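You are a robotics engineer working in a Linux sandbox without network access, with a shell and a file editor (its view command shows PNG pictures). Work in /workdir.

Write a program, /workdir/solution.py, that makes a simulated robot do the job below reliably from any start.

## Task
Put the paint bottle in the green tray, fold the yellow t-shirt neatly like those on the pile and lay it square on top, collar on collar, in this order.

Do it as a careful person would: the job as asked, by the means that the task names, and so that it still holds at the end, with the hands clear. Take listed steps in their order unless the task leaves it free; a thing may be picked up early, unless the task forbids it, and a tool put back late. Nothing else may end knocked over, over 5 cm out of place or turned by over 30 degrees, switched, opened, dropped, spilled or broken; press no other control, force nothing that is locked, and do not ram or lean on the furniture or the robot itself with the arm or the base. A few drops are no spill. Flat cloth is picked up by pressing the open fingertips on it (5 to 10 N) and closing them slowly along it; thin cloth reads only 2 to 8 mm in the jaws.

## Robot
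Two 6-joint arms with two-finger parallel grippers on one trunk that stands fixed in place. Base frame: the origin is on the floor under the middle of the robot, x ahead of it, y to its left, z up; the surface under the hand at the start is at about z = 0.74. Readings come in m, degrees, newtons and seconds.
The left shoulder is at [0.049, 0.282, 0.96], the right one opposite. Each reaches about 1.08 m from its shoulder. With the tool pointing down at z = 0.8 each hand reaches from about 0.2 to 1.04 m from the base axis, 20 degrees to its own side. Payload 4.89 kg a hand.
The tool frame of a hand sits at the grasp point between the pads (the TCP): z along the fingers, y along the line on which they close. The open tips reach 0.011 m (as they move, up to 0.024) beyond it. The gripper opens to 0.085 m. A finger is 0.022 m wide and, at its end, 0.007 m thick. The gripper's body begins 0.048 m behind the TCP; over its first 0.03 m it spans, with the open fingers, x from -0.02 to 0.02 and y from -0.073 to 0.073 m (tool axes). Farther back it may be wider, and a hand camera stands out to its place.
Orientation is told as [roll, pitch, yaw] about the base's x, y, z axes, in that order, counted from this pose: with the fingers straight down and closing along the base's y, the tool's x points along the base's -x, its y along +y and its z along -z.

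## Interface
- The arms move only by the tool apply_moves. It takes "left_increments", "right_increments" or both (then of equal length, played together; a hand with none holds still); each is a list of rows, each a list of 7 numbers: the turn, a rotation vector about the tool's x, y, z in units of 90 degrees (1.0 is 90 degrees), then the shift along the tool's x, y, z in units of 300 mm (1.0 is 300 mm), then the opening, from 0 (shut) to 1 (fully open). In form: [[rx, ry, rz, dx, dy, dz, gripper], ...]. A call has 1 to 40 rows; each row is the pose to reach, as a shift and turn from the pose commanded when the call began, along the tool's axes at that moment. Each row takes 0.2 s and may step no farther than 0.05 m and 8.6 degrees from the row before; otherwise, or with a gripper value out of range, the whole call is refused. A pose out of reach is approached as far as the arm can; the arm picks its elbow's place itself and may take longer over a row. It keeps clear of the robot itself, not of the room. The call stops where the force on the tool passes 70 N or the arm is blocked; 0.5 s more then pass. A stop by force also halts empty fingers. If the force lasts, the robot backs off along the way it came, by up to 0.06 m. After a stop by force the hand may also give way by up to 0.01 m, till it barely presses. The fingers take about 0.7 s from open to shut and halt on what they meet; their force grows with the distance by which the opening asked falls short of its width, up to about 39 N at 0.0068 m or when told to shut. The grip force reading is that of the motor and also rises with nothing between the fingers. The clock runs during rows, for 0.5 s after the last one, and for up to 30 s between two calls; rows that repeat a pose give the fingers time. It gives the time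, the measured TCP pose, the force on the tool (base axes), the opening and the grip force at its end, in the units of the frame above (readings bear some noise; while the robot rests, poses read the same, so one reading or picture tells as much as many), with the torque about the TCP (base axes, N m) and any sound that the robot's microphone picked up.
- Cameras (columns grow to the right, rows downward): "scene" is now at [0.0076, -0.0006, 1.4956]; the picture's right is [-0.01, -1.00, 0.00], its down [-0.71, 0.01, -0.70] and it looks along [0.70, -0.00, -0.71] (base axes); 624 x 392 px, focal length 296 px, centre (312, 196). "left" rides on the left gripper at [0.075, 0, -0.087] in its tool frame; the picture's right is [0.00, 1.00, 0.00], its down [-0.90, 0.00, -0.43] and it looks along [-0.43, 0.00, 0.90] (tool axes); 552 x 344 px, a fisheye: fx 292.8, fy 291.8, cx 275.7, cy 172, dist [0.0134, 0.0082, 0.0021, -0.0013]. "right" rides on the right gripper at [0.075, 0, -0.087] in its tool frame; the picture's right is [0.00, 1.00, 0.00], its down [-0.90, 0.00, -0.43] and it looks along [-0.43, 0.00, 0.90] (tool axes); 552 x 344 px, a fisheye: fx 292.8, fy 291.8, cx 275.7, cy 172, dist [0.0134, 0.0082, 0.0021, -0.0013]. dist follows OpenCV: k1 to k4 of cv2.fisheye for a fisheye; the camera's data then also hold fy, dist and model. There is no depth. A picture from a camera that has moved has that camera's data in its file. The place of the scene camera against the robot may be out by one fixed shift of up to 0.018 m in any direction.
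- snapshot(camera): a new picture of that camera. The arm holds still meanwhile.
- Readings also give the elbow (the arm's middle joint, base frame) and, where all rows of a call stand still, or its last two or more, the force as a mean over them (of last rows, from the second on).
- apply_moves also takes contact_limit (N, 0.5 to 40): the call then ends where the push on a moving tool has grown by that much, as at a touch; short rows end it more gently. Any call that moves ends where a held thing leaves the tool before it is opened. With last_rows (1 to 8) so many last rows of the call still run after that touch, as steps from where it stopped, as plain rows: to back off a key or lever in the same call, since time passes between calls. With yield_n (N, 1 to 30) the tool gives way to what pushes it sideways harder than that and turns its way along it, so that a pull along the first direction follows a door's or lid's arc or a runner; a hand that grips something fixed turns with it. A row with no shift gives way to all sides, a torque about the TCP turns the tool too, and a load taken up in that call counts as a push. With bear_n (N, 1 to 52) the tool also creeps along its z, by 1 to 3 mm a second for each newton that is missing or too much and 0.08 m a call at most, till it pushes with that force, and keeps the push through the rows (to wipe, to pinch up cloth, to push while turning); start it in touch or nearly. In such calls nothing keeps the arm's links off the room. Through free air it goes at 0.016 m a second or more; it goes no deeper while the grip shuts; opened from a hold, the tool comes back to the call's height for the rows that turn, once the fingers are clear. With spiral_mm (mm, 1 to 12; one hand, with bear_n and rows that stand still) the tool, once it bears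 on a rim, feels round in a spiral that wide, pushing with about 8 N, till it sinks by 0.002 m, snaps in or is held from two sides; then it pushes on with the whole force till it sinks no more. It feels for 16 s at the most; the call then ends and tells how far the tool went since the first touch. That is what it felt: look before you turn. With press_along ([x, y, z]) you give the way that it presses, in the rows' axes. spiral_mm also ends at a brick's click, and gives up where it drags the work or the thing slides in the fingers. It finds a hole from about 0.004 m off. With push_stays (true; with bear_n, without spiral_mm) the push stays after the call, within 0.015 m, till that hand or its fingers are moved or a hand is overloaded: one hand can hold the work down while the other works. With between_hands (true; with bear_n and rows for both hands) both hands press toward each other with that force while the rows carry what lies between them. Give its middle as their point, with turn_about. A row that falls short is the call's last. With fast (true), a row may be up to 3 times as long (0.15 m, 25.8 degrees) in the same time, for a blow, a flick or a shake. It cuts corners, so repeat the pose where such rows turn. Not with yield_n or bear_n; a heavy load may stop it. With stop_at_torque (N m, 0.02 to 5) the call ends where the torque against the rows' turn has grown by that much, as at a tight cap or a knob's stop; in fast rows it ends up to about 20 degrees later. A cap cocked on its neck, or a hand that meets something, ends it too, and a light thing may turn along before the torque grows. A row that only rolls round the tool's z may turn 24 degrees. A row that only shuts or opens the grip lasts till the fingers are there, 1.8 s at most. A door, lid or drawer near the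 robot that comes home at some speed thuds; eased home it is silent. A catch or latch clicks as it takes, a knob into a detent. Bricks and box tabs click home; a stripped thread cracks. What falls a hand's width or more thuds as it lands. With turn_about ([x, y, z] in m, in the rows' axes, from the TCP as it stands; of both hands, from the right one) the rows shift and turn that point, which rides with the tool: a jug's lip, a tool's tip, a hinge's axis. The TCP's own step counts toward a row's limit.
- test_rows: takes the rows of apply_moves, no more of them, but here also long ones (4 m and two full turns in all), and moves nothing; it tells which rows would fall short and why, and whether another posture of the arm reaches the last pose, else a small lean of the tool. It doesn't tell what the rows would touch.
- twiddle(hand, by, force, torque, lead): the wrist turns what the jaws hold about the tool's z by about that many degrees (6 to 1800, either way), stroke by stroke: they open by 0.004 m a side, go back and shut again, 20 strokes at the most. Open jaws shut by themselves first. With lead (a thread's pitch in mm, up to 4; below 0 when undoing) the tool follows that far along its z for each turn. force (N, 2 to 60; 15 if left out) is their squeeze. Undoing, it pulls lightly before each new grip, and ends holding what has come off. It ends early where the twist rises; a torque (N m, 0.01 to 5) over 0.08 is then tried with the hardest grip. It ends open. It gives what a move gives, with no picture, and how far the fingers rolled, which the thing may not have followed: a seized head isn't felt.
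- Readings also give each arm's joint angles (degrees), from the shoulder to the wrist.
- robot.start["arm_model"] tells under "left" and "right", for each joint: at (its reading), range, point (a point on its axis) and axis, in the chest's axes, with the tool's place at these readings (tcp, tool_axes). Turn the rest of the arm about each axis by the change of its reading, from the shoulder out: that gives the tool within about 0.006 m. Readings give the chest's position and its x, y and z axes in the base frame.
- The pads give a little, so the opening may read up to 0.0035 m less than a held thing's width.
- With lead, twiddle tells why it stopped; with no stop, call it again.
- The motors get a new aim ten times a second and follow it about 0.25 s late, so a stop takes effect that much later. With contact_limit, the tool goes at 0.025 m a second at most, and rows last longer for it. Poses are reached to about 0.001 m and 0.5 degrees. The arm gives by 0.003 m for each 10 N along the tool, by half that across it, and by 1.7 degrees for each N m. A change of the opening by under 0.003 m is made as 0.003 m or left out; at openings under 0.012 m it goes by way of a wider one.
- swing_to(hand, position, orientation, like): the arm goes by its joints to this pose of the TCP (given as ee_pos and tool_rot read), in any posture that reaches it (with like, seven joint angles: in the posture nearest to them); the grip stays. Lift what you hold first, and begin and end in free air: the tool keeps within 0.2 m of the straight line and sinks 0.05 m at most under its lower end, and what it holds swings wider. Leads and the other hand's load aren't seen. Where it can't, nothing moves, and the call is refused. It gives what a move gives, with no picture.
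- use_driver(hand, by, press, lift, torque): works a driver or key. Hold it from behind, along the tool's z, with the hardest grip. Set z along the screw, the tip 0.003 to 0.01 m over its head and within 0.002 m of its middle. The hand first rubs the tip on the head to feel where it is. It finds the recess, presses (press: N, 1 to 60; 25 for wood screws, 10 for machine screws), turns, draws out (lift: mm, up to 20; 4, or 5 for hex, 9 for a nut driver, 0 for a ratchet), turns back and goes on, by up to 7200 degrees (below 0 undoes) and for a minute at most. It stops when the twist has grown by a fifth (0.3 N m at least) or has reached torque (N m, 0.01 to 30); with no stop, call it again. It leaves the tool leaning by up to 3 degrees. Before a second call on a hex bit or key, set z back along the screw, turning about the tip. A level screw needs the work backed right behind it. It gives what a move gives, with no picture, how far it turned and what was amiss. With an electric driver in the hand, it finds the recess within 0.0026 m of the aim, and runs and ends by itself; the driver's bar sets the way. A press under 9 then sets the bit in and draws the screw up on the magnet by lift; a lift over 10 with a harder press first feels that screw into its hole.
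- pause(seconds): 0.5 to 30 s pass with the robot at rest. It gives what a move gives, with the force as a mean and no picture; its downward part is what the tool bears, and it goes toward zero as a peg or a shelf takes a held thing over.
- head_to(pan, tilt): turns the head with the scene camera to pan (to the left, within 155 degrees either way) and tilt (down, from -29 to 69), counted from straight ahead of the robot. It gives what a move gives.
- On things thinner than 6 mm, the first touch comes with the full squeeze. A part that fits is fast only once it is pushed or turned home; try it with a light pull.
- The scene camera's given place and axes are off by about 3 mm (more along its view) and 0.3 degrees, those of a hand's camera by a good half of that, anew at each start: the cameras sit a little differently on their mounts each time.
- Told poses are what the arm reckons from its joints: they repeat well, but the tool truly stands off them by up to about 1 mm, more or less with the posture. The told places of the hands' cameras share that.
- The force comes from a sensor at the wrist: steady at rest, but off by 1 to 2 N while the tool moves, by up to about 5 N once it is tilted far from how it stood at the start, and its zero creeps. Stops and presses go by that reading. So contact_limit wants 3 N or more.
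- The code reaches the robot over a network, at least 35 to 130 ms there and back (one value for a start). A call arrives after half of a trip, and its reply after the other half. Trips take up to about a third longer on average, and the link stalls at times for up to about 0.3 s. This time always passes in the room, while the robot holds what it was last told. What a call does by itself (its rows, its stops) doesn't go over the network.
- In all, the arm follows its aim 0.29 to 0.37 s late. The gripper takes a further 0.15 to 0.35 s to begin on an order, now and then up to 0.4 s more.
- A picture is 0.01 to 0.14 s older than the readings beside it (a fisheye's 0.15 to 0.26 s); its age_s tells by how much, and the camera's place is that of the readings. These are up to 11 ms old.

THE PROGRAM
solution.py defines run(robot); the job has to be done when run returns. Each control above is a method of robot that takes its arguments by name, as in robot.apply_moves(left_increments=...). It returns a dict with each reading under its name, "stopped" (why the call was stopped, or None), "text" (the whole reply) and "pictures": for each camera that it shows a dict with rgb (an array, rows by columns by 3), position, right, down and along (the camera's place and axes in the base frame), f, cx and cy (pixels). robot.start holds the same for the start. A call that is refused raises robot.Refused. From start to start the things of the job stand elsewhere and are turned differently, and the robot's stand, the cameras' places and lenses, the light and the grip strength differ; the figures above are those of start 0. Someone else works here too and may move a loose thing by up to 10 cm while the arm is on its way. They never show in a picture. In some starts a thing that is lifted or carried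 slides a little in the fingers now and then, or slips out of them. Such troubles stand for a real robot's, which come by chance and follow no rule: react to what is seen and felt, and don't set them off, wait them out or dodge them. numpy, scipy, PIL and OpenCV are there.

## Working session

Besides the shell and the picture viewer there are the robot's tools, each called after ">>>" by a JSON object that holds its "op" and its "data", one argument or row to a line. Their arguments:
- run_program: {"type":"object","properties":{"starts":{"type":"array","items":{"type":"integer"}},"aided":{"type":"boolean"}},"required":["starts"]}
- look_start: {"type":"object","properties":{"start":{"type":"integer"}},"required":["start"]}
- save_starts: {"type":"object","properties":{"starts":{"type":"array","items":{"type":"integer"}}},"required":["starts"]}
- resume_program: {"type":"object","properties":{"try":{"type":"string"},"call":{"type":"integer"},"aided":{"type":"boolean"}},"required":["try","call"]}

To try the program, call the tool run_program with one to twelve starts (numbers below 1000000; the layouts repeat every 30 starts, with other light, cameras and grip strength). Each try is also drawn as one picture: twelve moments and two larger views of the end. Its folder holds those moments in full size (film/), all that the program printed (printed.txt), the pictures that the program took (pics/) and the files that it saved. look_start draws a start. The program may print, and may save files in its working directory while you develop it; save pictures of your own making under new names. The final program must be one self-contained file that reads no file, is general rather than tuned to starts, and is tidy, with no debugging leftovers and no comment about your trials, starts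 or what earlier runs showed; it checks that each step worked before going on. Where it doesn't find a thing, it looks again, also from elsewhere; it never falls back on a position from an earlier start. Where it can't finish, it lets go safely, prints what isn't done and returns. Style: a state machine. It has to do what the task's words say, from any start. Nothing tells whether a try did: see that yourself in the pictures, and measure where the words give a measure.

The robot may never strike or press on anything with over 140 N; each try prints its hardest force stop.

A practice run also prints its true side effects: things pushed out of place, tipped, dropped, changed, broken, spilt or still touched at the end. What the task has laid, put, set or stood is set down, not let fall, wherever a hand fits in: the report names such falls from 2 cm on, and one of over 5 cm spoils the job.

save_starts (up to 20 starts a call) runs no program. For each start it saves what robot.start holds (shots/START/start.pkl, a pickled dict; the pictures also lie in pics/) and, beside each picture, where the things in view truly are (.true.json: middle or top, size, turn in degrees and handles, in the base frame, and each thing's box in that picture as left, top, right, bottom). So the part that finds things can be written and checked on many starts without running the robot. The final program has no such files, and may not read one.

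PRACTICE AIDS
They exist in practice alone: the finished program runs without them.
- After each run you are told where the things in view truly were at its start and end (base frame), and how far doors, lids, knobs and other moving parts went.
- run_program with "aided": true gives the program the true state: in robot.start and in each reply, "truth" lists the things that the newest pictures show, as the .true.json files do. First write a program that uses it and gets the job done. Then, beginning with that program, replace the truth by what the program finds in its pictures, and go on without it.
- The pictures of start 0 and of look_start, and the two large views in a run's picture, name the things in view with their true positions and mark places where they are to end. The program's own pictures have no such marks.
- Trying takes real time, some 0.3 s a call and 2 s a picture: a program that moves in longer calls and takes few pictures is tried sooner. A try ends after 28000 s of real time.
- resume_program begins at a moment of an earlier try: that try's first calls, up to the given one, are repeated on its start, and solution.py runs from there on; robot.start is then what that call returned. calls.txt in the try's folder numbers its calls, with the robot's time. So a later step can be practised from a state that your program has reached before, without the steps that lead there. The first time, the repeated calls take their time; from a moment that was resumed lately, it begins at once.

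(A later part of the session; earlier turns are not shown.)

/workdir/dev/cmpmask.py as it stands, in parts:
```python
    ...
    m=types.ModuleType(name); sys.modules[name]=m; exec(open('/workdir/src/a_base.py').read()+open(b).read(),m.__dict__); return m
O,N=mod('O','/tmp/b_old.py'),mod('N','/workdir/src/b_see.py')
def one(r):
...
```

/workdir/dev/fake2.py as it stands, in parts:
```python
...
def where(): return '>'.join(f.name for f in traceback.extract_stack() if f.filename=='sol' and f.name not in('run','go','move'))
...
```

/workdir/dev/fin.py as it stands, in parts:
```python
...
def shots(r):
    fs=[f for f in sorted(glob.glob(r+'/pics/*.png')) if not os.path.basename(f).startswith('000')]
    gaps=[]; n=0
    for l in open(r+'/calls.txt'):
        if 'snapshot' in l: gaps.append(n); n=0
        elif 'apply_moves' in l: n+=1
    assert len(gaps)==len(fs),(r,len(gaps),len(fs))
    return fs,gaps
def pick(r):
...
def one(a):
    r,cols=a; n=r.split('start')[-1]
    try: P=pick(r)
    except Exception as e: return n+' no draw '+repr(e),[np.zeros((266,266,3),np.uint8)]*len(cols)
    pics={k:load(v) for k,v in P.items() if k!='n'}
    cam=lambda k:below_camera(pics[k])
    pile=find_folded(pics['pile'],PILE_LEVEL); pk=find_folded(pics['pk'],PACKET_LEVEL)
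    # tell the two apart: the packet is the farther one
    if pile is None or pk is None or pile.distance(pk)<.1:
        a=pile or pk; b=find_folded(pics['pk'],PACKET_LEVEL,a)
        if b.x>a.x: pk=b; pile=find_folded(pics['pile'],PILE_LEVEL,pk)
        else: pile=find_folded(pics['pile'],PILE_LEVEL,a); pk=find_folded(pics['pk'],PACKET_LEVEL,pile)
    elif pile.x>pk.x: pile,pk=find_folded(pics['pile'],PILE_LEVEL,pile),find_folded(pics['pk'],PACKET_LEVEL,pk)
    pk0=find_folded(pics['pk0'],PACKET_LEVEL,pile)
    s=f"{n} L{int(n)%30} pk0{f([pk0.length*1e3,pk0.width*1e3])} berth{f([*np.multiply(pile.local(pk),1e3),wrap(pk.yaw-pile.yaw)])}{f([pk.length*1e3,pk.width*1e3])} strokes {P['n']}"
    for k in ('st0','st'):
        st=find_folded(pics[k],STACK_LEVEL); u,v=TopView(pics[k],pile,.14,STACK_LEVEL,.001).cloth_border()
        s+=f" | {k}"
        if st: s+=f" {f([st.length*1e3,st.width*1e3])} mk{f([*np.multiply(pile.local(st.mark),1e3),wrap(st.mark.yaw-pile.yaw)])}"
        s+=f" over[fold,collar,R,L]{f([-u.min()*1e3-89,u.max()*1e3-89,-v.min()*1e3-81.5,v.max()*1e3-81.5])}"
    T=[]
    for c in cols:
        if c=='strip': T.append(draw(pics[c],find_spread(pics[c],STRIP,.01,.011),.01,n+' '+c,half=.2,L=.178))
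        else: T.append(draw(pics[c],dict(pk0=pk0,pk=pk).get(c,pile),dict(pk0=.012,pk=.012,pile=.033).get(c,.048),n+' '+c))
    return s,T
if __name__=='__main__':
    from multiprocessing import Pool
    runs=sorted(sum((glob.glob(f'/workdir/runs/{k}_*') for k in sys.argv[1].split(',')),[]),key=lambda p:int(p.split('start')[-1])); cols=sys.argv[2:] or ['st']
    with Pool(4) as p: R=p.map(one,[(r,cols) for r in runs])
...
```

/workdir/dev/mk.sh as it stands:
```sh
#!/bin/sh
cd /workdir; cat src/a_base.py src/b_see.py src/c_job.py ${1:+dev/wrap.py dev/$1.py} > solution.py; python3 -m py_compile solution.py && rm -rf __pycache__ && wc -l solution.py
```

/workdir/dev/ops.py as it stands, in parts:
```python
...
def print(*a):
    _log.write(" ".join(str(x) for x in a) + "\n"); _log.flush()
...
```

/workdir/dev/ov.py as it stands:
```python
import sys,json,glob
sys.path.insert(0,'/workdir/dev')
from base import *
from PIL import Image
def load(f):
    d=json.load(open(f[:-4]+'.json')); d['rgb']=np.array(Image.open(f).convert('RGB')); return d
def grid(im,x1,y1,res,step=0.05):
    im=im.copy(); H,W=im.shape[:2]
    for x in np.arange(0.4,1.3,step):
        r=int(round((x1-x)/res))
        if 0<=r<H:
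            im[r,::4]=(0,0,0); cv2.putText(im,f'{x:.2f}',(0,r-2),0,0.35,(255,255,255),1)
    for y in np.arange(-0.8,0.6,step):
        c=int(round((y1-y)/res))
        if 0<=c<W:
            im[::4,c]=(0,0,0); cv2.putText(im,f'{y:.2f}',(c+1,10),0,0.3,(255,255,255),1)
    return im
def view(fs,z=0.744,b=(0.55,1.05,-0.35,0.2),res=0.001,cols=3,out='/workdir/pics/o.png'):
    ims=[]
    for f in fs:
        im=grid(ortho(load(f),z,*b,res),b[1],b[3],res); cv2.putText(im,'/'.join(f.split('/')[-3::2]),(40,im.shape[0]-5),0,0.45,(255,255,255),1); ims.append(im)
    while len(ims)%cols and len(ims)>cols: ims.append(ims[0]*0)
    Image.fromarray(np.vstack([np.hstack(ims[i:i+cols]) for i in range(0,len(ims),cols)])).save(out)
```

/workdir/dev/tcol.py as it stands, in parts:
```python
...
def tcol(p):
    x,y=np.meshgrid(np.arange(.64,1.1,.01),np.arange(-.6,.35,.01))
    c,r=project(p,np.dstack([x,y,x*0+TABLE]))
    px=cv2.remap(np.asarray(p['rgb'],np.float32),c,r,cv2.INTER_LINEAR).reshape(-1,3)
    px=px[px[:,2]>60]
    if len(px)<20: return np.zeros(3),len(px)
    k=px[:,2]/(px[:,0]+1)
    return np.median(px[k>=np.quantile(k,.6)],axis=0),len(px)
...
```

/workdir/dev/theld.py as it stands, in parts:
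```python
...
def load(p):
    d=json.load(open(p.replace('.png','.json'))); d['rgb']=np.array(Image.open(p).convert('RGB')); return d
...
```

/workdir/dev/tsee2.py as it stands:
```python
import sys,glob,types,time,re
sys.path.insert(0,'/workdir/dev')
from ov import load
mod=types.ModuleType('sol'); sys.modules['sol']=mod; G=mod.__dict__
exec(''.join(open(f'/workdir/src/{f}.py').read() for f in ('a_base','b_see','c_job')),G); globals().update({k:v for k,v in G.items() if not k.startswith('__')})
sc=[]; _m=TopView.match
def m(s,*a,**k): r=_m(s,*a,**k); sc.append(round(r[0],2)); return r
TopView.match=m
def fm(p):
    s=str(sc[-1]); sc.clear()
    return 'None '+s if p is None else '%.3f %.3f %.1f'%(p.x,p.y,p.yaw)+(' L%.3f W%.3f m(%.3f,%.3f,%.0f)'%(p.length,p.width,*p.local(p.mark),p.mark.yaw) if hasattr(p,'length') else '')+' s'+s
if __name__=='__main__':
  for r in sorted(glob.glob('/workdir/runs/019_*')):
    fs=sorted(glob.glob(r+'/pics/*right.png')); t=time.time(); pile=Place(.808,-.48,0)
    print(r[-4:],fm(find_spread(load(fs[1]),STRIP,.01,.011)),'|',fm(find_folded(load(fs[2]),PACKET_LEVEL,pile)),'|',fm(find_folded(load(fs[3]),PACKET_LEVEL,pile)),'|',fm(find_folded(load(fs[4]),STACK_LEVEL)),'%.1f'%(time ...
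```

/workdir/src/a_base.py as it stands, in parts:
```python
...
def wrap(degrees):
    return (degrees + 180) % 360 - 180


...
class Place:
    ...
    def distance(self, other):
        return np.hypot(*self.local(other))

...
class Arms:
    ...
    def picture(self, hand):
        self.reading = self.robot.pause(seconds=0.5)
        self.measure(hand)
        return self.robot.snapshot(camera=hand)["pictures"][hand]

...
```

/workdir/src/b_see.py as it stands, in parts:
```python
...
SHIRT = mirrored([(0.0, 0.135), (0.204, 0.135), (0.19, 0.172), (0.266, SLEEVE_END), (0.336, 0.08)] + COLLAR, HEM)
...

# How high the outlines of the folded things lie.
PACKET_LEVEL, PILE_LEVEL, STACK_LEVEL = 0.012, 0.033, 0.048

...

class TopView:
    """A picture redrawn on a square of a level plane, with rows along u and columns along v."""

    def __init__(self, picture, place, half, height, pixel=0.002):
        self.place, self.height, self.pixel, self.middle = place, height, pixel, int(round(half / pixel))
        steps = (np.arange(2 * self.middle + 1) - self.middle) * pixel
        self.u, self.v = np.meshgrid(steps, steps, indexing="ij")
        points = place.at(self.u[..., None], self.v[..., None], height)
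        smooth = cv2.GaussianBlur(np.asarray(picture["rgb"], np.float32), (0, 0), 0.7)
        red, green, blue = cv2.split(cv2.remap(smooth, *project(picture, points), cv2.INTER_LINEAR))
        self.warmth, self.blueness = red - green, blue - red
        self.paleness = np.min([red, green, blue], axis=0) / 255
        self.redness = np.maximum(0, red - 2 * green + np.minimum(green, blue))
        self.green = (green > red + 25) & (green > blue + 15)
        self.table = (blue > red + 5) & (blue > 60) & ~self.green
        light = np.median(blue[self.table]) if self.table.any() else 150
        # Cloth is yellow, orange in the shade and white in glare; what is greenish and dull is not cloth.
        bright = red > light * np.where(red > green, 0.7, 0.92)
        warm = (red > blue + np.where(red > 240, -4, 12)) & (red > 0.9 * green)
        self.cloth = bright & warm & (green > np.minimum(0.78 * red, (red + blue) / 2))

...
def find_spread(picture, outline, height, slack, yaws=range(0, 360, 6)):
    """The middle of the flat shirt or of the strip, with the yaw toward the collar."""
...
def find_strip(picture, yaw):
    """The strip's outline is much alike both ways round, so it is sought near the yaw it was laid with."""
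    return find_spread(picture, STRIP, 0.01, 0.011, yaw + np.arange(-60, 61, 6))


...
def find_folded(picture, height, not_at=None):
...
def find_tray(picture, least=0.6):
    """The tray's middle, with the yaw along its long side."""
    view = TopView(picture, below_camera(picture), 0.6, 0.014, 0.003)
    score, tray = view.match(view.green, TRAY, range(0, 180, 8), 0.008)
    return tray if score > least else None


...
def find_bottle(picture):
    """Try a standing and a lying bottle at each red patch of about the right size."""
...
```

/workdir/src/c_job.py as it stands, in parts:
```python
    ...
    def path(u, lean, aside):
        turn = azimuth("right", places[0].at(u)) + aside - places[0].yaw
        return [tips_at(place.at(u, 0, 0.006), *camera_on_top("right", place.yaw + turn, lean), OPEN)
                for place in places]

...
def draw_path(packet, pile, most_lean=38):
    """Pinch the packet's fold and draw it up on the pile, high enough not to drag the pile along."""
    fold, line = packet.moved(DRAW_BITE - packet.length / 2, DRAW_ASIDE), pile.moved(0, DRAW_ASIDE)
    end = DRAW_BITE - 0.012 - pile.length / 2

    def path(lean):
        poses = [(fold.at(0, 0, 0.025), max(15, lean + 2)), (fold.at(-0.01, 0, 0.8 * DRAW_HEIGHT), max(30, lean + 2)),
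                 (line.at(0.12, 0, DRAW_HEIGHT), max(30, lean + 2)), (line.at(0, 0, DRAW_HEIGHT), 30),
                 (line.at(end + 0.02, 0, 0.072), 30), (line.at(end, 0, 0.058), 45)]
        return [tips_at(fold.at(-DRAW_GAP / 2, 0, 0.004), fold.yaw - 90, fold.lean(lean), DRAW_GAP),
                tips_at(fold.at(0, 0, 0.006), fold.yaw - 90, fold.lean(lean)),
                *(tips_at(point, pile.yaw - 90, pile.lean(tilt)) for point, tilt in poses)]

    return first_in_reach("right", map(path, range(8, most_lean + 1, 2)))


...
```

```bash
cd /workdir && python3 dev/fin.py 052 st 2>&1 | sed 's/pk0([0-9,]*) //; s/over\[fold,collar,R,L\]/o/g' | cut -c1-150
```

```text
3420 L0 berth(224,6,3)(185,160) strokes 1 | st0 (191,169) mk(-26,4,1) o(11,1,6,2) | st (188,170) mk(-27,4,1) o(9,0,6,2)
3421 L1 berth(224,2,0)(178,154) strokes 3 | st0 (186,166) mk(-32,-2,-2) o(8,3,8,-4) | st (185,161) mk(-27,-1,2) o(2,5,2,-4)
3423 no draw IndexError('list index out of range')
3424 L4 berth(225,4,3)(183,157) strokes 3 | st0 (190,172) mk(-30,10,12) o(15,8,-8,18) | st (188,167) mk(-27,-2,1) o(7,4,4,0)
3426 L6 berth(223,2,0)(180,153) strokes 2 | st0 (187,164) mk(-33,9,5) o(12,1,-6,8) | st (182,163) mk(-27,3,2) o(5,6,-4,4)
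3428 L8 berth(224,3,2)(179,157) strokes 2 | st0 (184,159) mk(-29,5,5) o(6,5,-8,4) | st (184,159) mk(-28,4,4) o(5,6,-8,4)
3430 L10 berth(225,3,2)(182,151) strokes 2 | st0 (189,164) mk(-34,7,10) o(16,0,-6,10) | st (186,161) mk(-28,5,3) o(4,3,-2,-2)
3433 L13 berth(207,4,0)(183,155) strokes 2 | st0 (191,162) mk(-31,5,4) o(13,-1,-2,0) | st (187,161) mk(-28,3,2) o(8,3,0,-2)
3434 L14 berth(223,4,1)(184,154) strokes 2 | st0 (190,165) mk(-31,7,7) o(11,6,-6,10) | st (188,161) mk(-27,3,4) o(4,9,-6,4)
3440 L20 berth(224,5,3)(179,168) strokes 2 | st0 (189,179) mk(-32,-10,-4) o(11,5,20,-4) | st (187,173) mk(-27,2,-2) o(7,8,8,4)
3443 L23 berth(222,2,0)(177,152) strokes 2 | st0 (187,163) mk(-30,3,9) o(10,4,-6,8) | st (184,161) mk(-27,2,3) o(4,5,-6,6)
3449 L29 berth(223,5,0)(181,155) strokes 3 | st0 (186,171) mk(-29,12,14) o(14,4,-8,18) | st (185,162) mk(-25,4,3) o(5,3,-2,0)
```

View /workdir/pics/o.png

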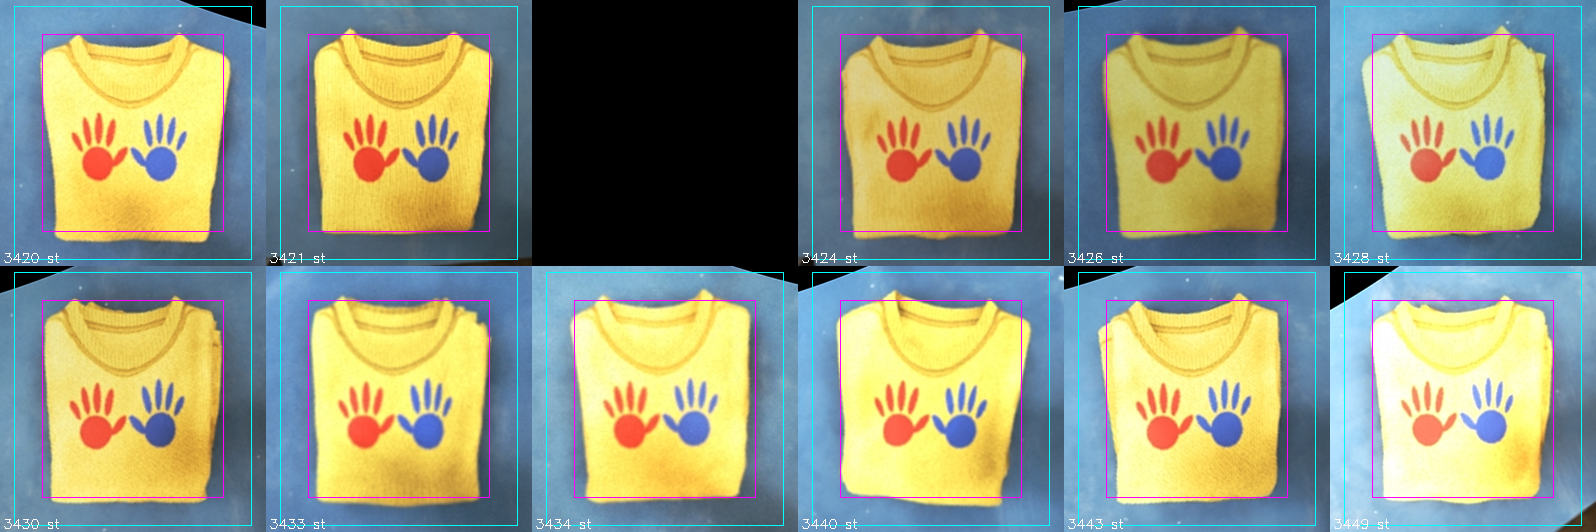

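```bash
cd /workdir && cp -r src src_052 && python3 - <<'E'
p='src/b_see.py'; s=open(p).read()
s=s.replace('''# How high the outlines of the folded things lie.
''','''# The blue table's share of red, green and blue in a picture without a colour cast.
TABLE_TINT = np.array([1.0, 1.24, 1.41], np.float32)

# How high the outlines of the folded things lie.
''')
s=s.replace('''class TopView:
''','''def balanced(rgb):
    """The picture without its colour cast, judged by the table, which is its bluest large part."""
    pixels = rgb[::4, ::4][rgb[::4, ::4, 2] > 50] + np.float32(1)
    if len(pixels) == 0:
        return rgb.astype(np.float32)
    blueness = pixels[:, 2] / pixels[:, 0]
    gains = TABLE_TINT / np.median(pixels[blueness >= np.quantile(blueness, 0.75)], axis=0)
    return np.minimum(255, rgb * (gains / gains.min()))


class TopView:
''')
s=s.replace('cv2.GaussianBlur(np.asarray(picture["rgb"], np.float32), (0, 0), 0.7)','cv2.GaussianBlur(balanced(np.asarray(picture["rgb"])), (0, 0), 0.7)')
open(p,'w').write(s)
p='src/c_job.py'; s=open(p).read()
assert 'DRAW_BITE - 0.012 - pile.length / 2' in s
open(p,'w').write(s.replace('DRAW_BITE - 0.012 - pile.length / 2','DRAW_BITE - 0.007 - pile.length / 2'))
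E
cat > /tmp/b.py <<'E'
import sys,pickle; sys.path.insert(0,'/workdir/dev')
from tsee2 import *
R=pickle.load(open('/tmp/tcol.pkl','rb'))
def est(a):
    f,c,n=a; rgb=load(f)['rgb']; px=rgb[::4,::4][rgb[::4,::4,2]>50]+np.float32(1); b=px[:,2]/px[:,0]
    return np.median(px[b>=np.quantile(b,.75)],axis=0)
from multiprocessing import Pool
with Pool(4) as p: E=np.array(p.map(est,R,50))
C=np.array([c for _,c,_ in R]); q=[0,.001,.01,.05,.5,.95,.99,.999,1]
use=np.array(['000_' not in f.split('/')[-1] for f,_,_ in R])
k=(E[:,2]/E[:,0])/(C[:,2]/C[:,0]); print('est/geo',np.quantile(k[use],q).round(2)); print('B/R',np.quantile((E[:,2]/E[:,0])[use],q).round(2),'G/R',np.quantile((E[:,1]/E[:,0])[use],q).round(2))
for i in np.argsort(np.where(use,k,9))[:5]: print(R[i][0][14:],E[i],C[i].round())
print(balanced(load(R[5][0])['rgb']).dtype)
E
python3 /tmp/b.py; nproc
```

```text
est/geo [0.84 0.96 0.97 0.98 1.   1.03 1.07 1.12 1.14]
B/R [1.01 1.04 1.23 1.29 1.41 1.57 1.61 1.8  1.92] G/R [0.99 1.02 1.12 1.16 1.23 1.3  1.35 1.44 1.51]
036_start3186/pics/047_left.png [125. 167. 127.] [137. 155. 165.]
039_start3212/pics/174_right.png [190. 201. 217.] [162. 192. 213.]
039_start3212/pics/136_right.png [181. 198. 213.] [160. 189. 209.]
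036_start3183/pics/137_right.png [137. 167. 194.] [137. 172. 204.]
036_start3186/pics/042_right.png [126. 147. 161.] [133. 160. 178.]
float32
2
```

```bash
cd /workdir && cat > dev/tbal.py <<'E'
"""tbal.py runs [casts]: finders with the balance (and artificial casts) against the old finders on the plain pictures"""
import os; os.environ['OMP_NUM_THREADS']='1'
import sys,glob,types; sys.path.insert(0,'/workdir/dev')
from fin import *
cv2.setNumThreads(1)
old=types.ModuleType('old'); sys.modules['old']=old
exec(''.join(open(f'/workdir/src_052/{f}.py').read() for f in ('a_base','b_see','c_job')),old.__dict__)
new=sys.modules['sol']
CASTS=dict(plain=(1,1,1),warm=(1.2,.95,.82),hot=(1.3,.92,.7),cool=(.75,1,1.12),green=(.92,1.12,.9),pink=(1.08,.85,1.05),dark=(.55,.55,.55),bright=(1.3,1.3,1.3),warmbright=(1.4,1.12,.98))
def find(M,k,pic):
    try:
        if k in('bottle','bottle2'): return M.find_bottle(pic)
        if k=='tray': return M.find_tray(pic)
        if k=='flat': return M.find_spread(pic,M.SHIRT,.004,.008)
        if k=='strip': return M.find_strip(pic,0)
        return M.find_folded(pic,dict(pk0=.012,pk=.012,pile=.033).get(k,.048))
    except Exception as e: print('EXC',k,repr(e)); return None
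def one(a):
    r,casts=a; n=r.split('start')[-1]
    try: P=pick(r)
    except Exception: return []
    fs=shots(r)[0]; P['flat']=fs[fs.index(P['strip'])-1]; P['tray']=fs[-2]; P['bottle']=fs[-1]
    P['bottle2']=fs[[i for i,g in enumerate(shots(r)[1]) if g>=4][0]-1]; out=[]
    for k in ('bottle2','bottle','tray','flat','strip','pk0','pk','pile','st'):
        pic=load(P[k]); ref=find(old,k,pic)
        if ref is None: print('old none',n,k); continue
        for c in casts:
            p=find(new,k,{**pic,'rgb':np.clip(pic['rgb']*np.array(CASTS[c]),0,255).astype(np.uint8)})
            if p is None: out.append((n,k,c,None)); continue
            if k in('pk0','pk','pile') and p.distance(ref)>.15: p=new.find_folded({**pic,'rgb':np.clip(pic['rgb']*np.array(CASTS[c]),0,255).astype(np.uint8)},dict(pk0=.012,pk=.012,pile=.033)[k],p) or p
            e=dict(pos=p.distance(ref)*1e3,yaw=0 if k[:2]=='bo' else abs((p.yaw-ref.yaw+90)%180-90 if k=='tray' else wrap(p.yaw-ref.yaw)))
            if hasattr(p,'length'): e.update(size=max(abs(p.length-ref.length),abs(p.width-ref.width))*1e3,mark=p.mark.distance(ref.mark)*1e3)
            out.append((n,k,c,e))
    return out
if __name__=='__main__':
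    from multiprocessing import Pool
    casts=sys.argv[2].split(',') if len(sys.argv)>2 else ['plain']
    runs=sum((sorted(glob.glob(f'/workdir/runs/{k}_*')) for k in sys.argv[1].split(',')),[])
    with Pool(2) as p: R=sum(p.map(one,[(r,casts) for r in runs],1),[])
    for c in casts:
        D=[x for x in R if x[2]==c]; G=[x for x in D if x[3]]
        s=f"{c}: n={len(D)} none={[x[0]+x[1] for x in D if not x[3]][:8]}({len(D)-len(G)})"
        for q in ('pos','yaw','size','mark'):
            o=sorted((x for x in G if q in x[3]),key=lambda x:x[3][q]); s+=f" | {q} p95 {o[int(.95*len(o))][3][q]:.1f} max "+','.join(f"{x[3][q]:.0f}({x[0]}{x[1]})" for x in o[-2:])
        print(s,flush=True)
E
time python3 dev/tbal.py 043,046,047,048,052; cat > /tmp/d.py <<'E'
import sys; sys.path.insert(0,'/workdir/dev')
from tsee2 import *
r='/workdir/runs/052_start3423/pics/'
for n in ('004_right','008_right','016_right','025_right','029_right'):
    p=load(r+n+'.png'); b=find_bottle(p); print(n,'pile',fm(find_folded(p,PILE_LEVEL)),'| flat',fm(find_spread(p,SHIRT,.004,.008)),'| tray',fm(find_tray(p)),'| bottle',b and (round(b.x,3),round(b.y,3),b.upright))
E
python3 /tmp/d.py
```

```text
plain: n=531 none=[](0) | pos p95 2.0 max 3(3258tray),3(3370tray) | yaw p95 0.3 max 2(3332pk),2(3401tray) | size p95 2.0 max 4(3428pile),4(3428st) | mark p95 0.7 max 1(3395pk0),1(3378st)
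004_right pile 0.795 -0.444 -3.8 L0.223 W0.193 m(-0.003,0.002,-3) s0.69 | flat 0.842 -0.026 -0.1 s0.72 | tray 0.758 0.197 3.0 s0.88 | bottle (np.float64(0.735), np.float64(-0.243), True)
008_right pile 0.820 -0.450 -4.2 L0.175 W0.159 m(-0.027,0.006,-3) s0.95 | flat 0.844 -0.028 -0.6 s0.88 | tray None 0.31 | bottle (np.float64(0.736), np.float64(-0.24), True)
016_right pile 0.821 -0.452 -5.8 L0.175 W0.161 m(-0.028,0.005,-2) s0.94 | flat None 0.23 | tray None 0.31 | bottle (np.float64(0.737), np.float64(-0.24), True)
025_right pile 0.819 -0.442 -4.4 L0.176 W0.187 m(-0.026,-0.000,-3) s0.61 | flat 0.843 -0.026 -0.2 s0.63 | tray 0.757 0.194 3.0 s0.71 | bottle (np.float64(0.735), np.float64(-0.243), True)
029_right pile 0.820 -0.450 -4.1 L0.173 W0.158 m(-0.027,0.006,-3) s0.95 | flat None 0.45 | tray None 0.3 | bottle (np.float64(0.736), np.float64(-0.239), True)
real	2m34.481s
user	4m57.497s
sys	0m3.766s
```

```bash
cd /workdir && time python3 dev/tbal.py 048,052 warm,hot,cool,green,pink,dark,bright,warmbright
```

```text
warm: n=207 none=[](0) | pos p95 1.2 max 3(3404tray),3(3414tray) | yaw p95 0.4 max 1(3416st),2(3395pk) | size p95 2.0 max 4(3428pile),5(3428st) | mark p95 1.1 max 2(3395pk0),2(3449pk0)
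hot: n=207 none=['3395pk', '3416strip', '3449flat'](3) | pos p95 2.0 max 24(3449pk0),24(3416pk0) | yaw p95 0.4 max 2(3449st),3(3416pk) | size p95 5.0 max 52(3416pk0),57(3449st) | mark p95 1.5 max 2(3395pk0),2(3449pk0)
cool: n=207 none=[](0) | pos p95 1.3 max 3(3414tray),3(3449tray) | yaw p95 0.3 max 1(3434tray),1(3449tray) | size p95 2.0 max 4(3428pile),5(3428st) | mark p95 0.9 max 2(3449pk0),2(3395pk0)
green: n=207 none=[](0) | pos p95 1.9 max 3(3414tray),3(3449tray) | yaw p95 0.3 max 1(3416pk0),1(3449tray) | size p95 2.0 max 3(3428pile),5(3428st) | mark p95 0.9 max 2(3449pk0),2(3395pk0)
pink: n=207 none=[](0) | pos p95 2.0 max 3(3414tray),3(3428tray) | yaw p95 0.3 max 0(3428pk),1(3416pk0) | size p95 2.0 max 4(3428pile),4(3428st) | mark p95 0.7 max 2(3449pk0),2(3395pk0)
dark: n=207 none=['3412bottle', '3417bottle', '3424bottle', '3434bottle', '3449bottle'](5) | pos p95 2.0 max 4(3406strip),35(3395pk0) | yaw p95 1.7 max 3(3412pk0),3(3417pk0) | size p95 4.0 max 24(3416st),73(3395pk0) | mark p95 0.6 max 1(3426pk0),1(3416pk0)
bright: n=207 none=['3395pk', '3416strip', '3416st', '3449flat'](4) | pos p95 2.8 max 24(3449pk0),25(3416pk0) | yaw p95 0.5 max 2(3449st),3(3416pk) | size p95 4.0 max 52(3416pk0),56(3449st) | mark p95 1.6 max 2(3433st),2(3449pk0)
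warmbright: n=207 none=['3395flat', '3395pk0', '3395pk', '3416flat', '3416strip', '3416pk0', '3416pk', '3416pile'](14) | pos p95 3.0 max 6(3404pk),24(3418pk0) | yaw p95 0.4 max 1(3449pile),2(3404st) | size p95 3.0 max 50(3418pk0),61(3404pk) | mark p95 1.6 max 2(3430pk0),2(3414st)
real	4m42.597s
user	8m41.007s
sys	0m9.803s
```

```bash
cd /workdir && python3 - <<'E'
p='src/b_see.py'; s=open(p).read()
s=s.replace('''# The blue table's share of red, green and blue in a picture without a colour cast.
TABLE_TINT = np.array([1.0, 1.24, 1.41], np.float32)
''','''# The blue table in a picture of moderate brightness without a colour cast.
TABLE_COLOUR = np.array([125, 155, 176], np.float32)
''')
a=s.index('def balanced'); b=s.index('class TopView')
s=s[:a]+'''def balanced(rgb):
    """The picture freed of its cast and brightened if dark, judged by the table, its bluest large part."""
    pixels = rgb[::4, ::4].reshape(-1, 3) + np.float32(1)
    pixels = pixels[pixels[:, 2] >= min(50, np.median(pixels[:, 2]))]
    blueness = pixels[:, 2] / pixels[:, 0]
    table = np.median(pixels[blueness >= np.quantile(blueness, 0.75)], axis=0)
    wanted = np.minimum(256, TABLE_COLOUR * max(1, (table / TABLE_COLOUR).max()))
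    return np.minimum(255, rgb * (wanted / table))


'''+s[b:]
open(p,'w').write(s)
E
time python3 dev/tbal.py 048,052 plain,hot,cool,dark,bright,warmbright; python3 /tmp/d.py | cut -c1-150
```

```text
plain: n=207 none=[](0) | pos p95 2.0 max 3(3401tray),3(3428tray) | yaw p95 0.3 max 1(3416pk0),2(3401tray) | size p95 2.0 max 3(3428pile),4(3428st) | mark p95 0.7 max 1(3433st),1(3395pk0)
hot: n=207 none=['3395pk', '3416flat', '3416strip', '3449flat'](4) | pos p95 2.3 max 24(3395pk0),25(3416pk0) | yaw p95 0.6 max 3(3449pk),4(3449st) | size p95 40.0 max 58(3449st),69(3395pk0) | mark p95 1.1 max 2(3392st),2(3449pk0)
cool: n=207 none=[](0) | pos p95 1.3 max 3(3414tray),3(3449tray) | yaw p95 0.3 max 1(3449tray),1(3434tray) | size p95 2.0 max 4(3428pile),5(3428st) | mark p95 0.9 max 2(3449pk0),2(3395pk0)
dark: n=207 none=[](0) | pos p95 1.3 max 2(3449strip),3(3392tray) | yaw p95 0.3 max 2(3416st),3(3449st) | size p95 4.0 max 10(3416pile),22(3416st) | mark p95 0.5 max 1(3440pk),1(3440pk0)
bright: n=207 none=['3395pk', '3416strip', '3449flat'](3) | pos p95 2.8 max 24(3449pk0),25(3416pk0) | yaw p95 0.5 max 2(3449st),2(3416pk) | size p95 4.0 max 51(3416pk0),57(3449st) | mark p95 1.6 max 2(3395pk0),2(3449pk0)
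warmbright: n=207 none=['3395flat', '3395pk0', '3395pk', '3416flat', '3416strip', '3416pk0', '3416pk', '3416pile'](14) | pos p95 3.0 max 19(3404pile),26(3418pk0) | yaw p95 0.8 max 2(3418st),2(3404tray) | size p95 11.0 max 63(3404pile),65(3404pk) | mark p95 1.1 max 2(3418pk0),2(3392st)
004_right pile 0.795 -0.444 -3.9 L0.223 W0.193 m(-0.003,0.002,-3) s0.69 | flat 0.842 -0.026 -0.1 s0.72 | tray 0.758 0.197 3.0 s0.88 | bottle (np.float
008_right pile 0.820 -0.450 -4.1 L0.175 W0.159 m(-0.027,0.006,-3) s0.95 | flat 0.844 -0.028 -0.6 s0.88 | tray None 0.31 | bottle (np.float64(0.736), n
016_right pile 0.821 -0.452 -5.8 L0.175 W0.161 m(-0.028,0.005,-2) s0.94 | flat None 0.23 | tray None 0.31 | bottle (np.float64(0.737), np.float64(-0.2
025_right pile 0.819 -0.442 -4.4 L0.176 W0.187 m(-0.026,-0.000,-3) s0.61 | flat 0.843 -0.026 -0.2 s0.63 | tray 0.757 0.194 3.0 s0.71 | bottle (np.floa
029_right pile 0.820 -0.450 -4.1 L0.173 W0.158 m(-0.027,0.006,-3) s0.95 | flat None 0.45 | tray None 0.3 | bottle (np.float64(0.736), np.float64(-0.24
real	3m23.161s
user	6m26.954s
sys	0m3.660s
```

```bash
cd /workdir && cat > /tmp/e.py <<'E'
import sys,pickle,re,numpy as np
R=pickle.load(open('/tmp/tcol.pkl','rb')); D={}
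for f,c,n in R:
    if '000_' not in f.split('/')[-1]: D.setdefault((re.findall(r'(\d+)/pics',f)[0],f[-8:-4]),[]).append(c)
M={k:np.max(np.array(v)[:,0]) for k,v in D.items()}; m={k:np.min(np.array(v)[:,0]) for k,v in D.items()}
print(len(M),'max table red',np.quantile(list(M.values()),[.05,.5,.9,.95,.99,1]).round(),'min',np.quantile(list(m.values()),[0,.01,.05,.5]).round())
print([(k,int(M[k])) for k in sorted(M,key=M.get)[-6:]])
E
python3 /tmp/e.py; ls -d runs/*574* runs/*start5 2>/dev/null
```

```text
394 max table red [125. 147. 169. 177. 188. 215.] min [ 86. 102. 106. 127.]
[(('3124', 'ight'), 185), (('3416', 'ight'), 187), (('3016', 'left'), 188), (('3395', 'ight'), 191), (('3122', 'ight'), 192), (('3238', 'left'), 214)]
runs/015_start574
```

```bash
cd /workdir && sh dev/mk.sh && cp solution.py dev/final_053.py && awk 'length>120' solution.py | wc -l && python3 dev/fake2.py 3 2>&1 | tail -1 | cut -c1-150
```

```text
1002 solution.py
0
3 t=340 calls=95 B r45 | shift -0.004 lean 16 | (0.225, 0.225) | slide() 26 | draw 8 | Done.
```

>>> {"op": "save_starts", "data": {
  "starts": [3450,3451,3452,3453,3454,3455,3456,3457,3458,3459,3460,3461,3462,3463,3464,3465,3466,3467,3468,3469]
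}}

```text
shots/3450: start.pkl, pics/000_scene.true.json, pics/000_right.true.json, pics/000_left.true.json
shots/3451: start.pkl, pics/000_scene.true.json, pics/000_right.true.json, pics/000_left.true.json
shots/3452: start.pkl, pics/000_scene.true.json, pics/000_right.true.json, pics/000_left.true.json
shots/3453: start.pkl, pics/000_scene.true.json, pics/000_right.true.json, pics/000_left.true.json
shots/3454: start.pkl, pics/000_scene.true.json, pics/000_right.true.json, pics/000_left.true.json
shots/3455: start.pkl, pics/000_scene.true.json, pics/000_right.true.json, pics/000_left.true.json
shots/3456: start.pkl, pics/000_scene.true.json, pics/000_right.true.json, pics/000_left.true.json
shots/3457: start.pkl, pics/000_scene.true.json, pics/000_right.true.json, pics/000_left.true.json
shots/3458: start.pkl, pics/000_scene.true.json, pics/000_right.true.json, pics/000_left.true.json
shots/3459: start.pkl, pics/000_scene.true.json, pics/000_right.true.json, pics/000_left.true.json
shots/3460: start.pkl, pics/000_scene.true.json, pics/000_right.true.json, pics/000_left.true.json
shots/3461: start.pkl, pics/000_scene.true.json, pics/000_right.true.json, pics/000_left.true.json
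shots/3462: start.pkl, pics/000_scene.true.json, pics/000_right.true.json, pics/000_left.true.json
shots/3463: start.pkl, pics/000_scene.true.json, pics/000_right.true.json, pics/000_left.true.json
shots/3464: start.pkl, pics/000_scene.true.json, pics/000_right.true.json, pics/000_left.true.json
shots/3465: start.pkl, pics/000_scene.true.json, pics/000_right.true.json, pics/000_left.true.json
shots/3466: start.pkl, pics/000_scene.true.json, pics/000_right.true.json, pics/000_left.true.json
shots/3467: start.pkl, pics/000_scene.true.json, pics/000_right.true.json, pics/000_left.true.json
shots/3468: start.pkl, pics/000_scene.true.json, pics/000_right.true.json, pics/000_left.true.json
shots/3469: start.pkl, pics/000_scene.true.json, pics/000_right.true.json, pics/000_left.true.json
```

>>> {"op": "save_starts", "data": {
  "starts": [3470,3471,3472,3473,3474,3475,3476,3477,3478,3479,3480,3481,3482,3483,3484,3485,3486,3487,3488,3489]
}}

```text
shots/3470: start.pkl, pics/000_scene.true.json, pics/000_right.true.json, pics/000_left.true.json
shots/3471: start.pkl, pics/000_scene.true.json, pics/000_right.true.json, pics/000_left.true.json
shots/3472: start.pkl, pics/000_scene.true.json, pics/000_right.true.json, pics/000_left.true.json
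shots/3473: start.pkl, pics/000_scene.true.json, pics/000_right.true.json, pics/000_left.true.json
shots/3474: start.pkl, pics/000_scene.true.json, pics/000_right.true.json, pics/000_left.true.json
shots/3475: start.pkl, pics/000_scene.true.json, pics/000_right.true.json, pics/000_left.true.json
shots/3476: start.pkl, pics/000_scene.true.json, pics/000_right.true.json, pics/000_left.true.json
shots/3477: start.pkl, pics/000_scene.true.json, pics/000_right.true.json, pics/000_left.true.json
shots/3478: start.pkl, pics/000_scene.true.json, pics/000_right.true.json, pics/000_left.true.json
shots/3479: start.pkl, pics/000_scene.true.json, pics/000_right.true.json, pics/000_left.true.json
shots/3480: start.pkl, pics/000_scene.true.json, pics/000_right.true.json, pics/000_left.true.json
shots/3481: start.pkl, pics/000_scene.true.json, pics/000_right.true.json, pics/000_left.true.json
shots/3482: start.pkl, pics/000_scene.true.json, pics/000_right.true.json, pics/000_left.true.json
shots/3483: start.pkl, pics/000_scene.true.json, pics/000_right.true.json, pics/000_left.true.json
shots/3484: start.pkl, pics/000_scene.true.json, pics/000_right.true.json, pics/000_left.true.json
shots/3485: start.pkl, pics/000_scene.true.json, pics/000_right.true.json, pics/000_left.true.json
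shots/3486: start.pkl, pics/000_scene.true.json, pics/000_right.true.json, pics/000_left.true.json
shots/3487: start.pkl, pics/000_scene.true.json, pics/000_right.true.json, pics/000_left.true.json
shots/3488: start.pkl, pics/000_scene.true.json, pics/000_right.true.json, pics/000_left.true.json
shots/3489: start.pkl, pics/000_scene.true.json, pics/000_right.true.json, pics/000_left.true.json
```

>>> {"op": "save_starts", "data": {
  "starts": [3490,3491,3492,3493,3494,3495,3496,3497,3498,3499,3500,3501,3502,3503,3504,3505,3506,3507,3508,3509]
}}

```text
shots/3490: start.pkl, pics/000_scene.true.json, pics/000_right.true.json, pics/000_left.true.json
shots/3491: start.pkl, pics/000_scene.true.json, pics/000_right.true.json, pics/000_left.true.json
shots/3492: start.pkl, pics/000_scene.true.json, pics/000_right.true.json, pics/000_left.true.json
shots/3493: start.pkl, pics/000_scene.true.json, pics/000_right.true.json, pics/000_left.true.json
shots/3494: start.pkl, pics/000_scene.true.json, pics/000_right.true.json, pics/000_left.true.json
shots/3495: start.pkl, pics/000_scene.true.json, pics/000_right.true.json, pics/000_left.true.json
shots/3496: start.pkl, pics/000_scene.true.json, pics/000_right.true.json, pics/000_left.true.json
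shots/3497: start.pkl, pics/000_scene.true.json, pics/000_right.true.json, pics/000_left.true.json
shots/3498: start.pkl, pics/000_scene.true.json, pics/000_right.true.json, pics/000_left.true.json
shots/3499: start.pkl, pics/000_scene.true.json, pics/000_right.true.json, pics/000_left.true.json
shots/3500: start.pkl, pics/000_scene.true.json, pics/000_right.true.json, pics/000_left.true.json
shots/3501: start.pkl, pics/000_scene.true.json, pics/000_right.true.json, pics/000_left.true.json
shots/3502: start.pkl, pics/000_scene.true.json, pics/000_right.true.json, pics/000_left.true.json
shots/3503: start.pkl, pics/000_scene.true.json, pics/000_right.true.json, pics/000_left.true.json
shots/3504: start.pkl, pics/000_scene.true.json, pics/000_right.true.json, pics/000_left.true.json
shots/3505: start.pkl, pics/000_scene.true.json, pics/000_right.true.json, pics/000_left.true.json
shots/3506: start.pkl, pics/000_scene.true.json, pics/000_right.true.json, pics/000_left.true.json
shots/3507: start.pkl, pics/000_scene.true.json, pics/000_right.true.json, pics/000_left.true.json
shots/3508: start.pkl, pics/000_scene.true.json, pics/000_right.true.json, pics/000_left.true.json
shots/3509: start.pkl, pics/000_scene.true.json, pics/000_right.true.json, pics/000_left.true.json
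```

>>> {"op": "save_starts", "data": {
  "starts": [3510,3511,3512,3513,3514,3515,3516,3517,3518,3519,3520,3521,3522,3523,3524,3525,3526,3527,3528,3529]
}}

```text
shots/3510: start.pkl, pics/000_scene.true.json, pics/000_right.true.json, pics/000_left.true.json
shots/3511: start.pkl, pics/000_scene.true.json, pics/000_right.true.json, pics/000_left.true.json
shots/3512: start.pkl, pics/000_scene.true.json, pics/000_right.true.json, pics/000_left.true.json
shots/3513: start.pkl, pics/000_scene.true.json, pics/000_right.true.json, pics/000_left.true.json
shots/3514: start.pkl, pics/000_scene.true.json, pics/000_right.true.json, pics/000_left.true.json
shots/3515: start.pkl, pics/000_scene.true.json, pics/000_right.true.json, pics/000_left.true.json
shots/3516: start.pkl, pics/000_scene.true.json, pics/000_right.true.json, pics/000_left.true.json
shots/3517: start.pkl, pics/000_scene.true.json, pics/000_right.true.json, pics/000_left.true.json
shots/3518: start.pkl, pics/000_scene.true.json, pics/000_right.true.json, pics/000_left.true.json
shots/3519: start.pkl, pics/000_scene.true.json, pics/000_right.true.json, pics/000_left.true.json
shots/3520: start.pkl, pics/000_scene.true.json, pics/000_right.true.json, pics/000_left.true.json
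shots/3521: start.pkl, pics/000_scene.true.json, pics/000_right.true.json, pics/000_left.true.json
shots/3522: start.pkl, pics/000_scene.true.json, pics/000_right.true.json, pics/000_left.true.json
shots/3523: start.pkl, pics/000_scene.true.json, pics/000_right.true.json, pics/000_left.true.json
shots/3524: start.pkl, pics/000_scene.true.json, pics/000_right.true.json, pics/000_left.true.json
shots/3525: start.pkl, pics/000_scene.true.json, pics/000_right.true.json, pics/000_left.true.json
shots/3526: start.pkl, pics/000_scene.true.json, pics/000_right.true.json, pics/000_left.true.json
shots/3527: start.pkl, pics/000_scene.true.json, pics/000_right.true.json, pics/000_left.true.json
shots/3528: start.pkl, pics/000_scene.true.json, pics/000_right.true.json, pics/000_left.true.json
shots/3529: start.pkl, pics/000_scene.true.json, pics/000_right.true.json, pics/000_left.true.json
```

>>> {"op": "save_starts", "data": {
  "starts": [3530,3531,3532,3533,3534,3535,3536,3537,3538,3539,3540,3541,3542,3543,3544,3545,3546,3547,3548,3549]
}}

```text
shots/3530: start.pkl, pics/000_scene.true.json, pics/000_right.true.json, pics/000_left.true.json
shots/3531: start.pkl, pics/000_scene.true.json, pics/000_right.true.json, pics/000_left.true.json
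shots/3532: start.pkl, pics/000_scene.true.json, pics/000_right.true.json, pics/000_left.true.json
shots/3533: start.pkl, pics/000_scene.true.json, pics/000_right.true.json, pics/000_left.true.json
shots/3534: start.pkl, pics/000_scene.true.json, pics/000_right.true.json, pics/000_left.true.json
shots/3535: start.pkl, pics/000_scene.true.json, pics/000_right.true.json, pics/000_left.true.json
shots/3536: start.pkl, pics/000_scene.true.json, pics/000_right.true.json, pics/000_left.true.json
shots/3537: start.pkl, pics/000_scene.true.json, pics/000_right.true.json, pics/000_left.true.json
shots/3538: start.pkl, pics/000_scene.true.json, pics/000_right.true.json, pics/000_left.true.json
shots/3539: start.pkl, pics/000_scene.true.json, pics/000_right.true.json, pics/000_left.true.json
shots/3540: start.pkl, pics/000_scene.true.json, pics/000_right.true.json, pics/000_left.true.json
shots/3541: start.pkl, pics/000_scene.true.json, pics/000_right.true.json, pics/000_left.true.json
shots/3542: start.pkl, pics/000_scene.true.json, pics/000_right.true.json, pics/000_left.true.json
shots/3543: start.pkl, pics/000_scene.true.json, pics/000_right.true.json, pics/000_left.true.json
shots/3544: start.pkl, pics/000_scene.true.json, pics/000_right.true.json, pics/000_left.true.json
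shots/3545: start.pkl, pics/000_scene.true.json, pics/000_right.true.json, pics/000_left.true.json
shots/3546: start.pkl, pics/000_scene.true.json, pics/000_right.true.json, pics/000_left.true.json
shots/3547: start.pkl, pics/000_scene.true.json, pics/000_right.true.json, pics/000_left.true.json
shots/3548: start.pkl, pics/000_scene.true.json, pics/000_right.true.json, pics/000_left.true.json
shots/3549: start.pkl, pics/000_scene.true.json, pics/000_right.true.json, pics/000_left.true.json
```

```bash
cd /workdir && cat > dev/extreme.py <<'E'
import sys; sys.path.insert(0,'/workdir/dev')
from tcol import *
from PIL import Image
D={}
for d in sorted(glob.glob('/workdir/shots/3[4-9]??')):
    for h in ('right','left'):
        f=f'{d}/pics/000_{h}.png'; p=load(f); c,n=tcol(p); g=cv2.cvtColor(p['rgb'],cv2.COLOR_RGB2GRAY).astype(np.float32)
        D[d[-4:],h[0]]=dict(br=c[2]/c[0],gm=c[1]/np.sqrt(c[0]*c[2]),red=c[0],noise=np.median(np.abs(g-cv2.GaussianBlur(g,(0,0),1)))*10,f=f)
T=[]
for q in ('br','gm','red','noise'):
    o=sorted(D,key=lambda k:D[k][q]); g=lambda k:f"{k[0]}{k[1]} {D[k][q]:.2f}"
    print(q,'low',[g(k) for k in o[:5]],'med %.2f'%D[o[len(o)//2]][q],'high',[g(k) for k in o[-5:]])
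    T.append(np.hstack([cv2.putText(cv2.resize(load(D[k]['f'])['rgb'],(276,172)),k[0]+k[1],(3,165),0,.5,(255,255,255),1) for k in o[:2]+o[-2:]]))
Image.fromarray(np.vstack(T)).save('/workdir/pics/o2.png')
E
python3 dev/extreme.py
```

```text
br low ['3542r 1.09', '3459r 1.18', '3500r 1.20', '3450r 1.20', '3471l 1.21'] med 1.43 high ['3513l 1.63', '3477l 1.63', '3506l 1.64', '3521l 1.66', '3530r 1.79']
gm low ['3530l 1.02', '3476r 1.02', '3513r 1.02', '3539l 1.02', '3512l 1.02'] med 1.06 high ['3508r 1.08', '3451r 1.08', '3498r 1.09', '3543r 1.09', '3538r 1.09']
red low ['3520r 101.31', '3492l 109.64', '3539l 110.11', '3521l 110.91', '3463l 116.56'] med 147.34 high ['3510r 197.81', '3485r 206.03', '3450r 211.54', '3500r 212.19', '3542r 212.75']
noise low ['3460l 4.87', '3466l 4.93', '3519r 5.05', '3483l 5.13', '3478r 5.15'] med 7.59 high ['3501r 14.02', '3481l 14.05', '3507r 14.10', '3492l 14.11', '3451r 14.21']
```

View /workdir/pics/o2.png

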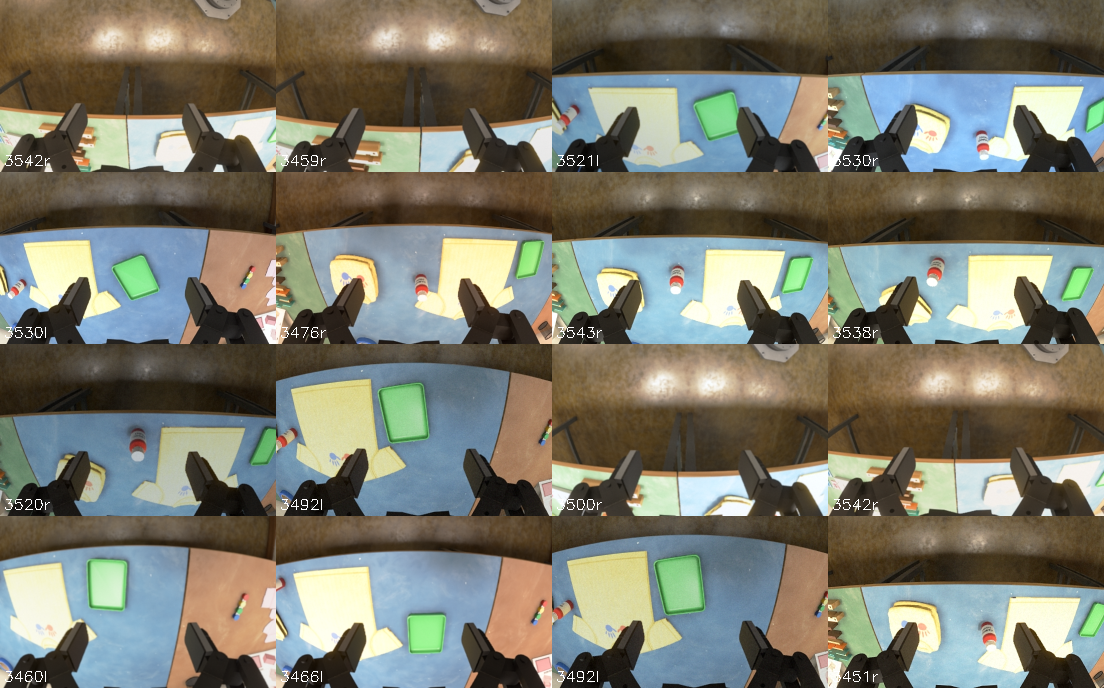

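```bash
cd /workdir && cmp solution.py dev/final_053.py
```

```text
(no output)
```

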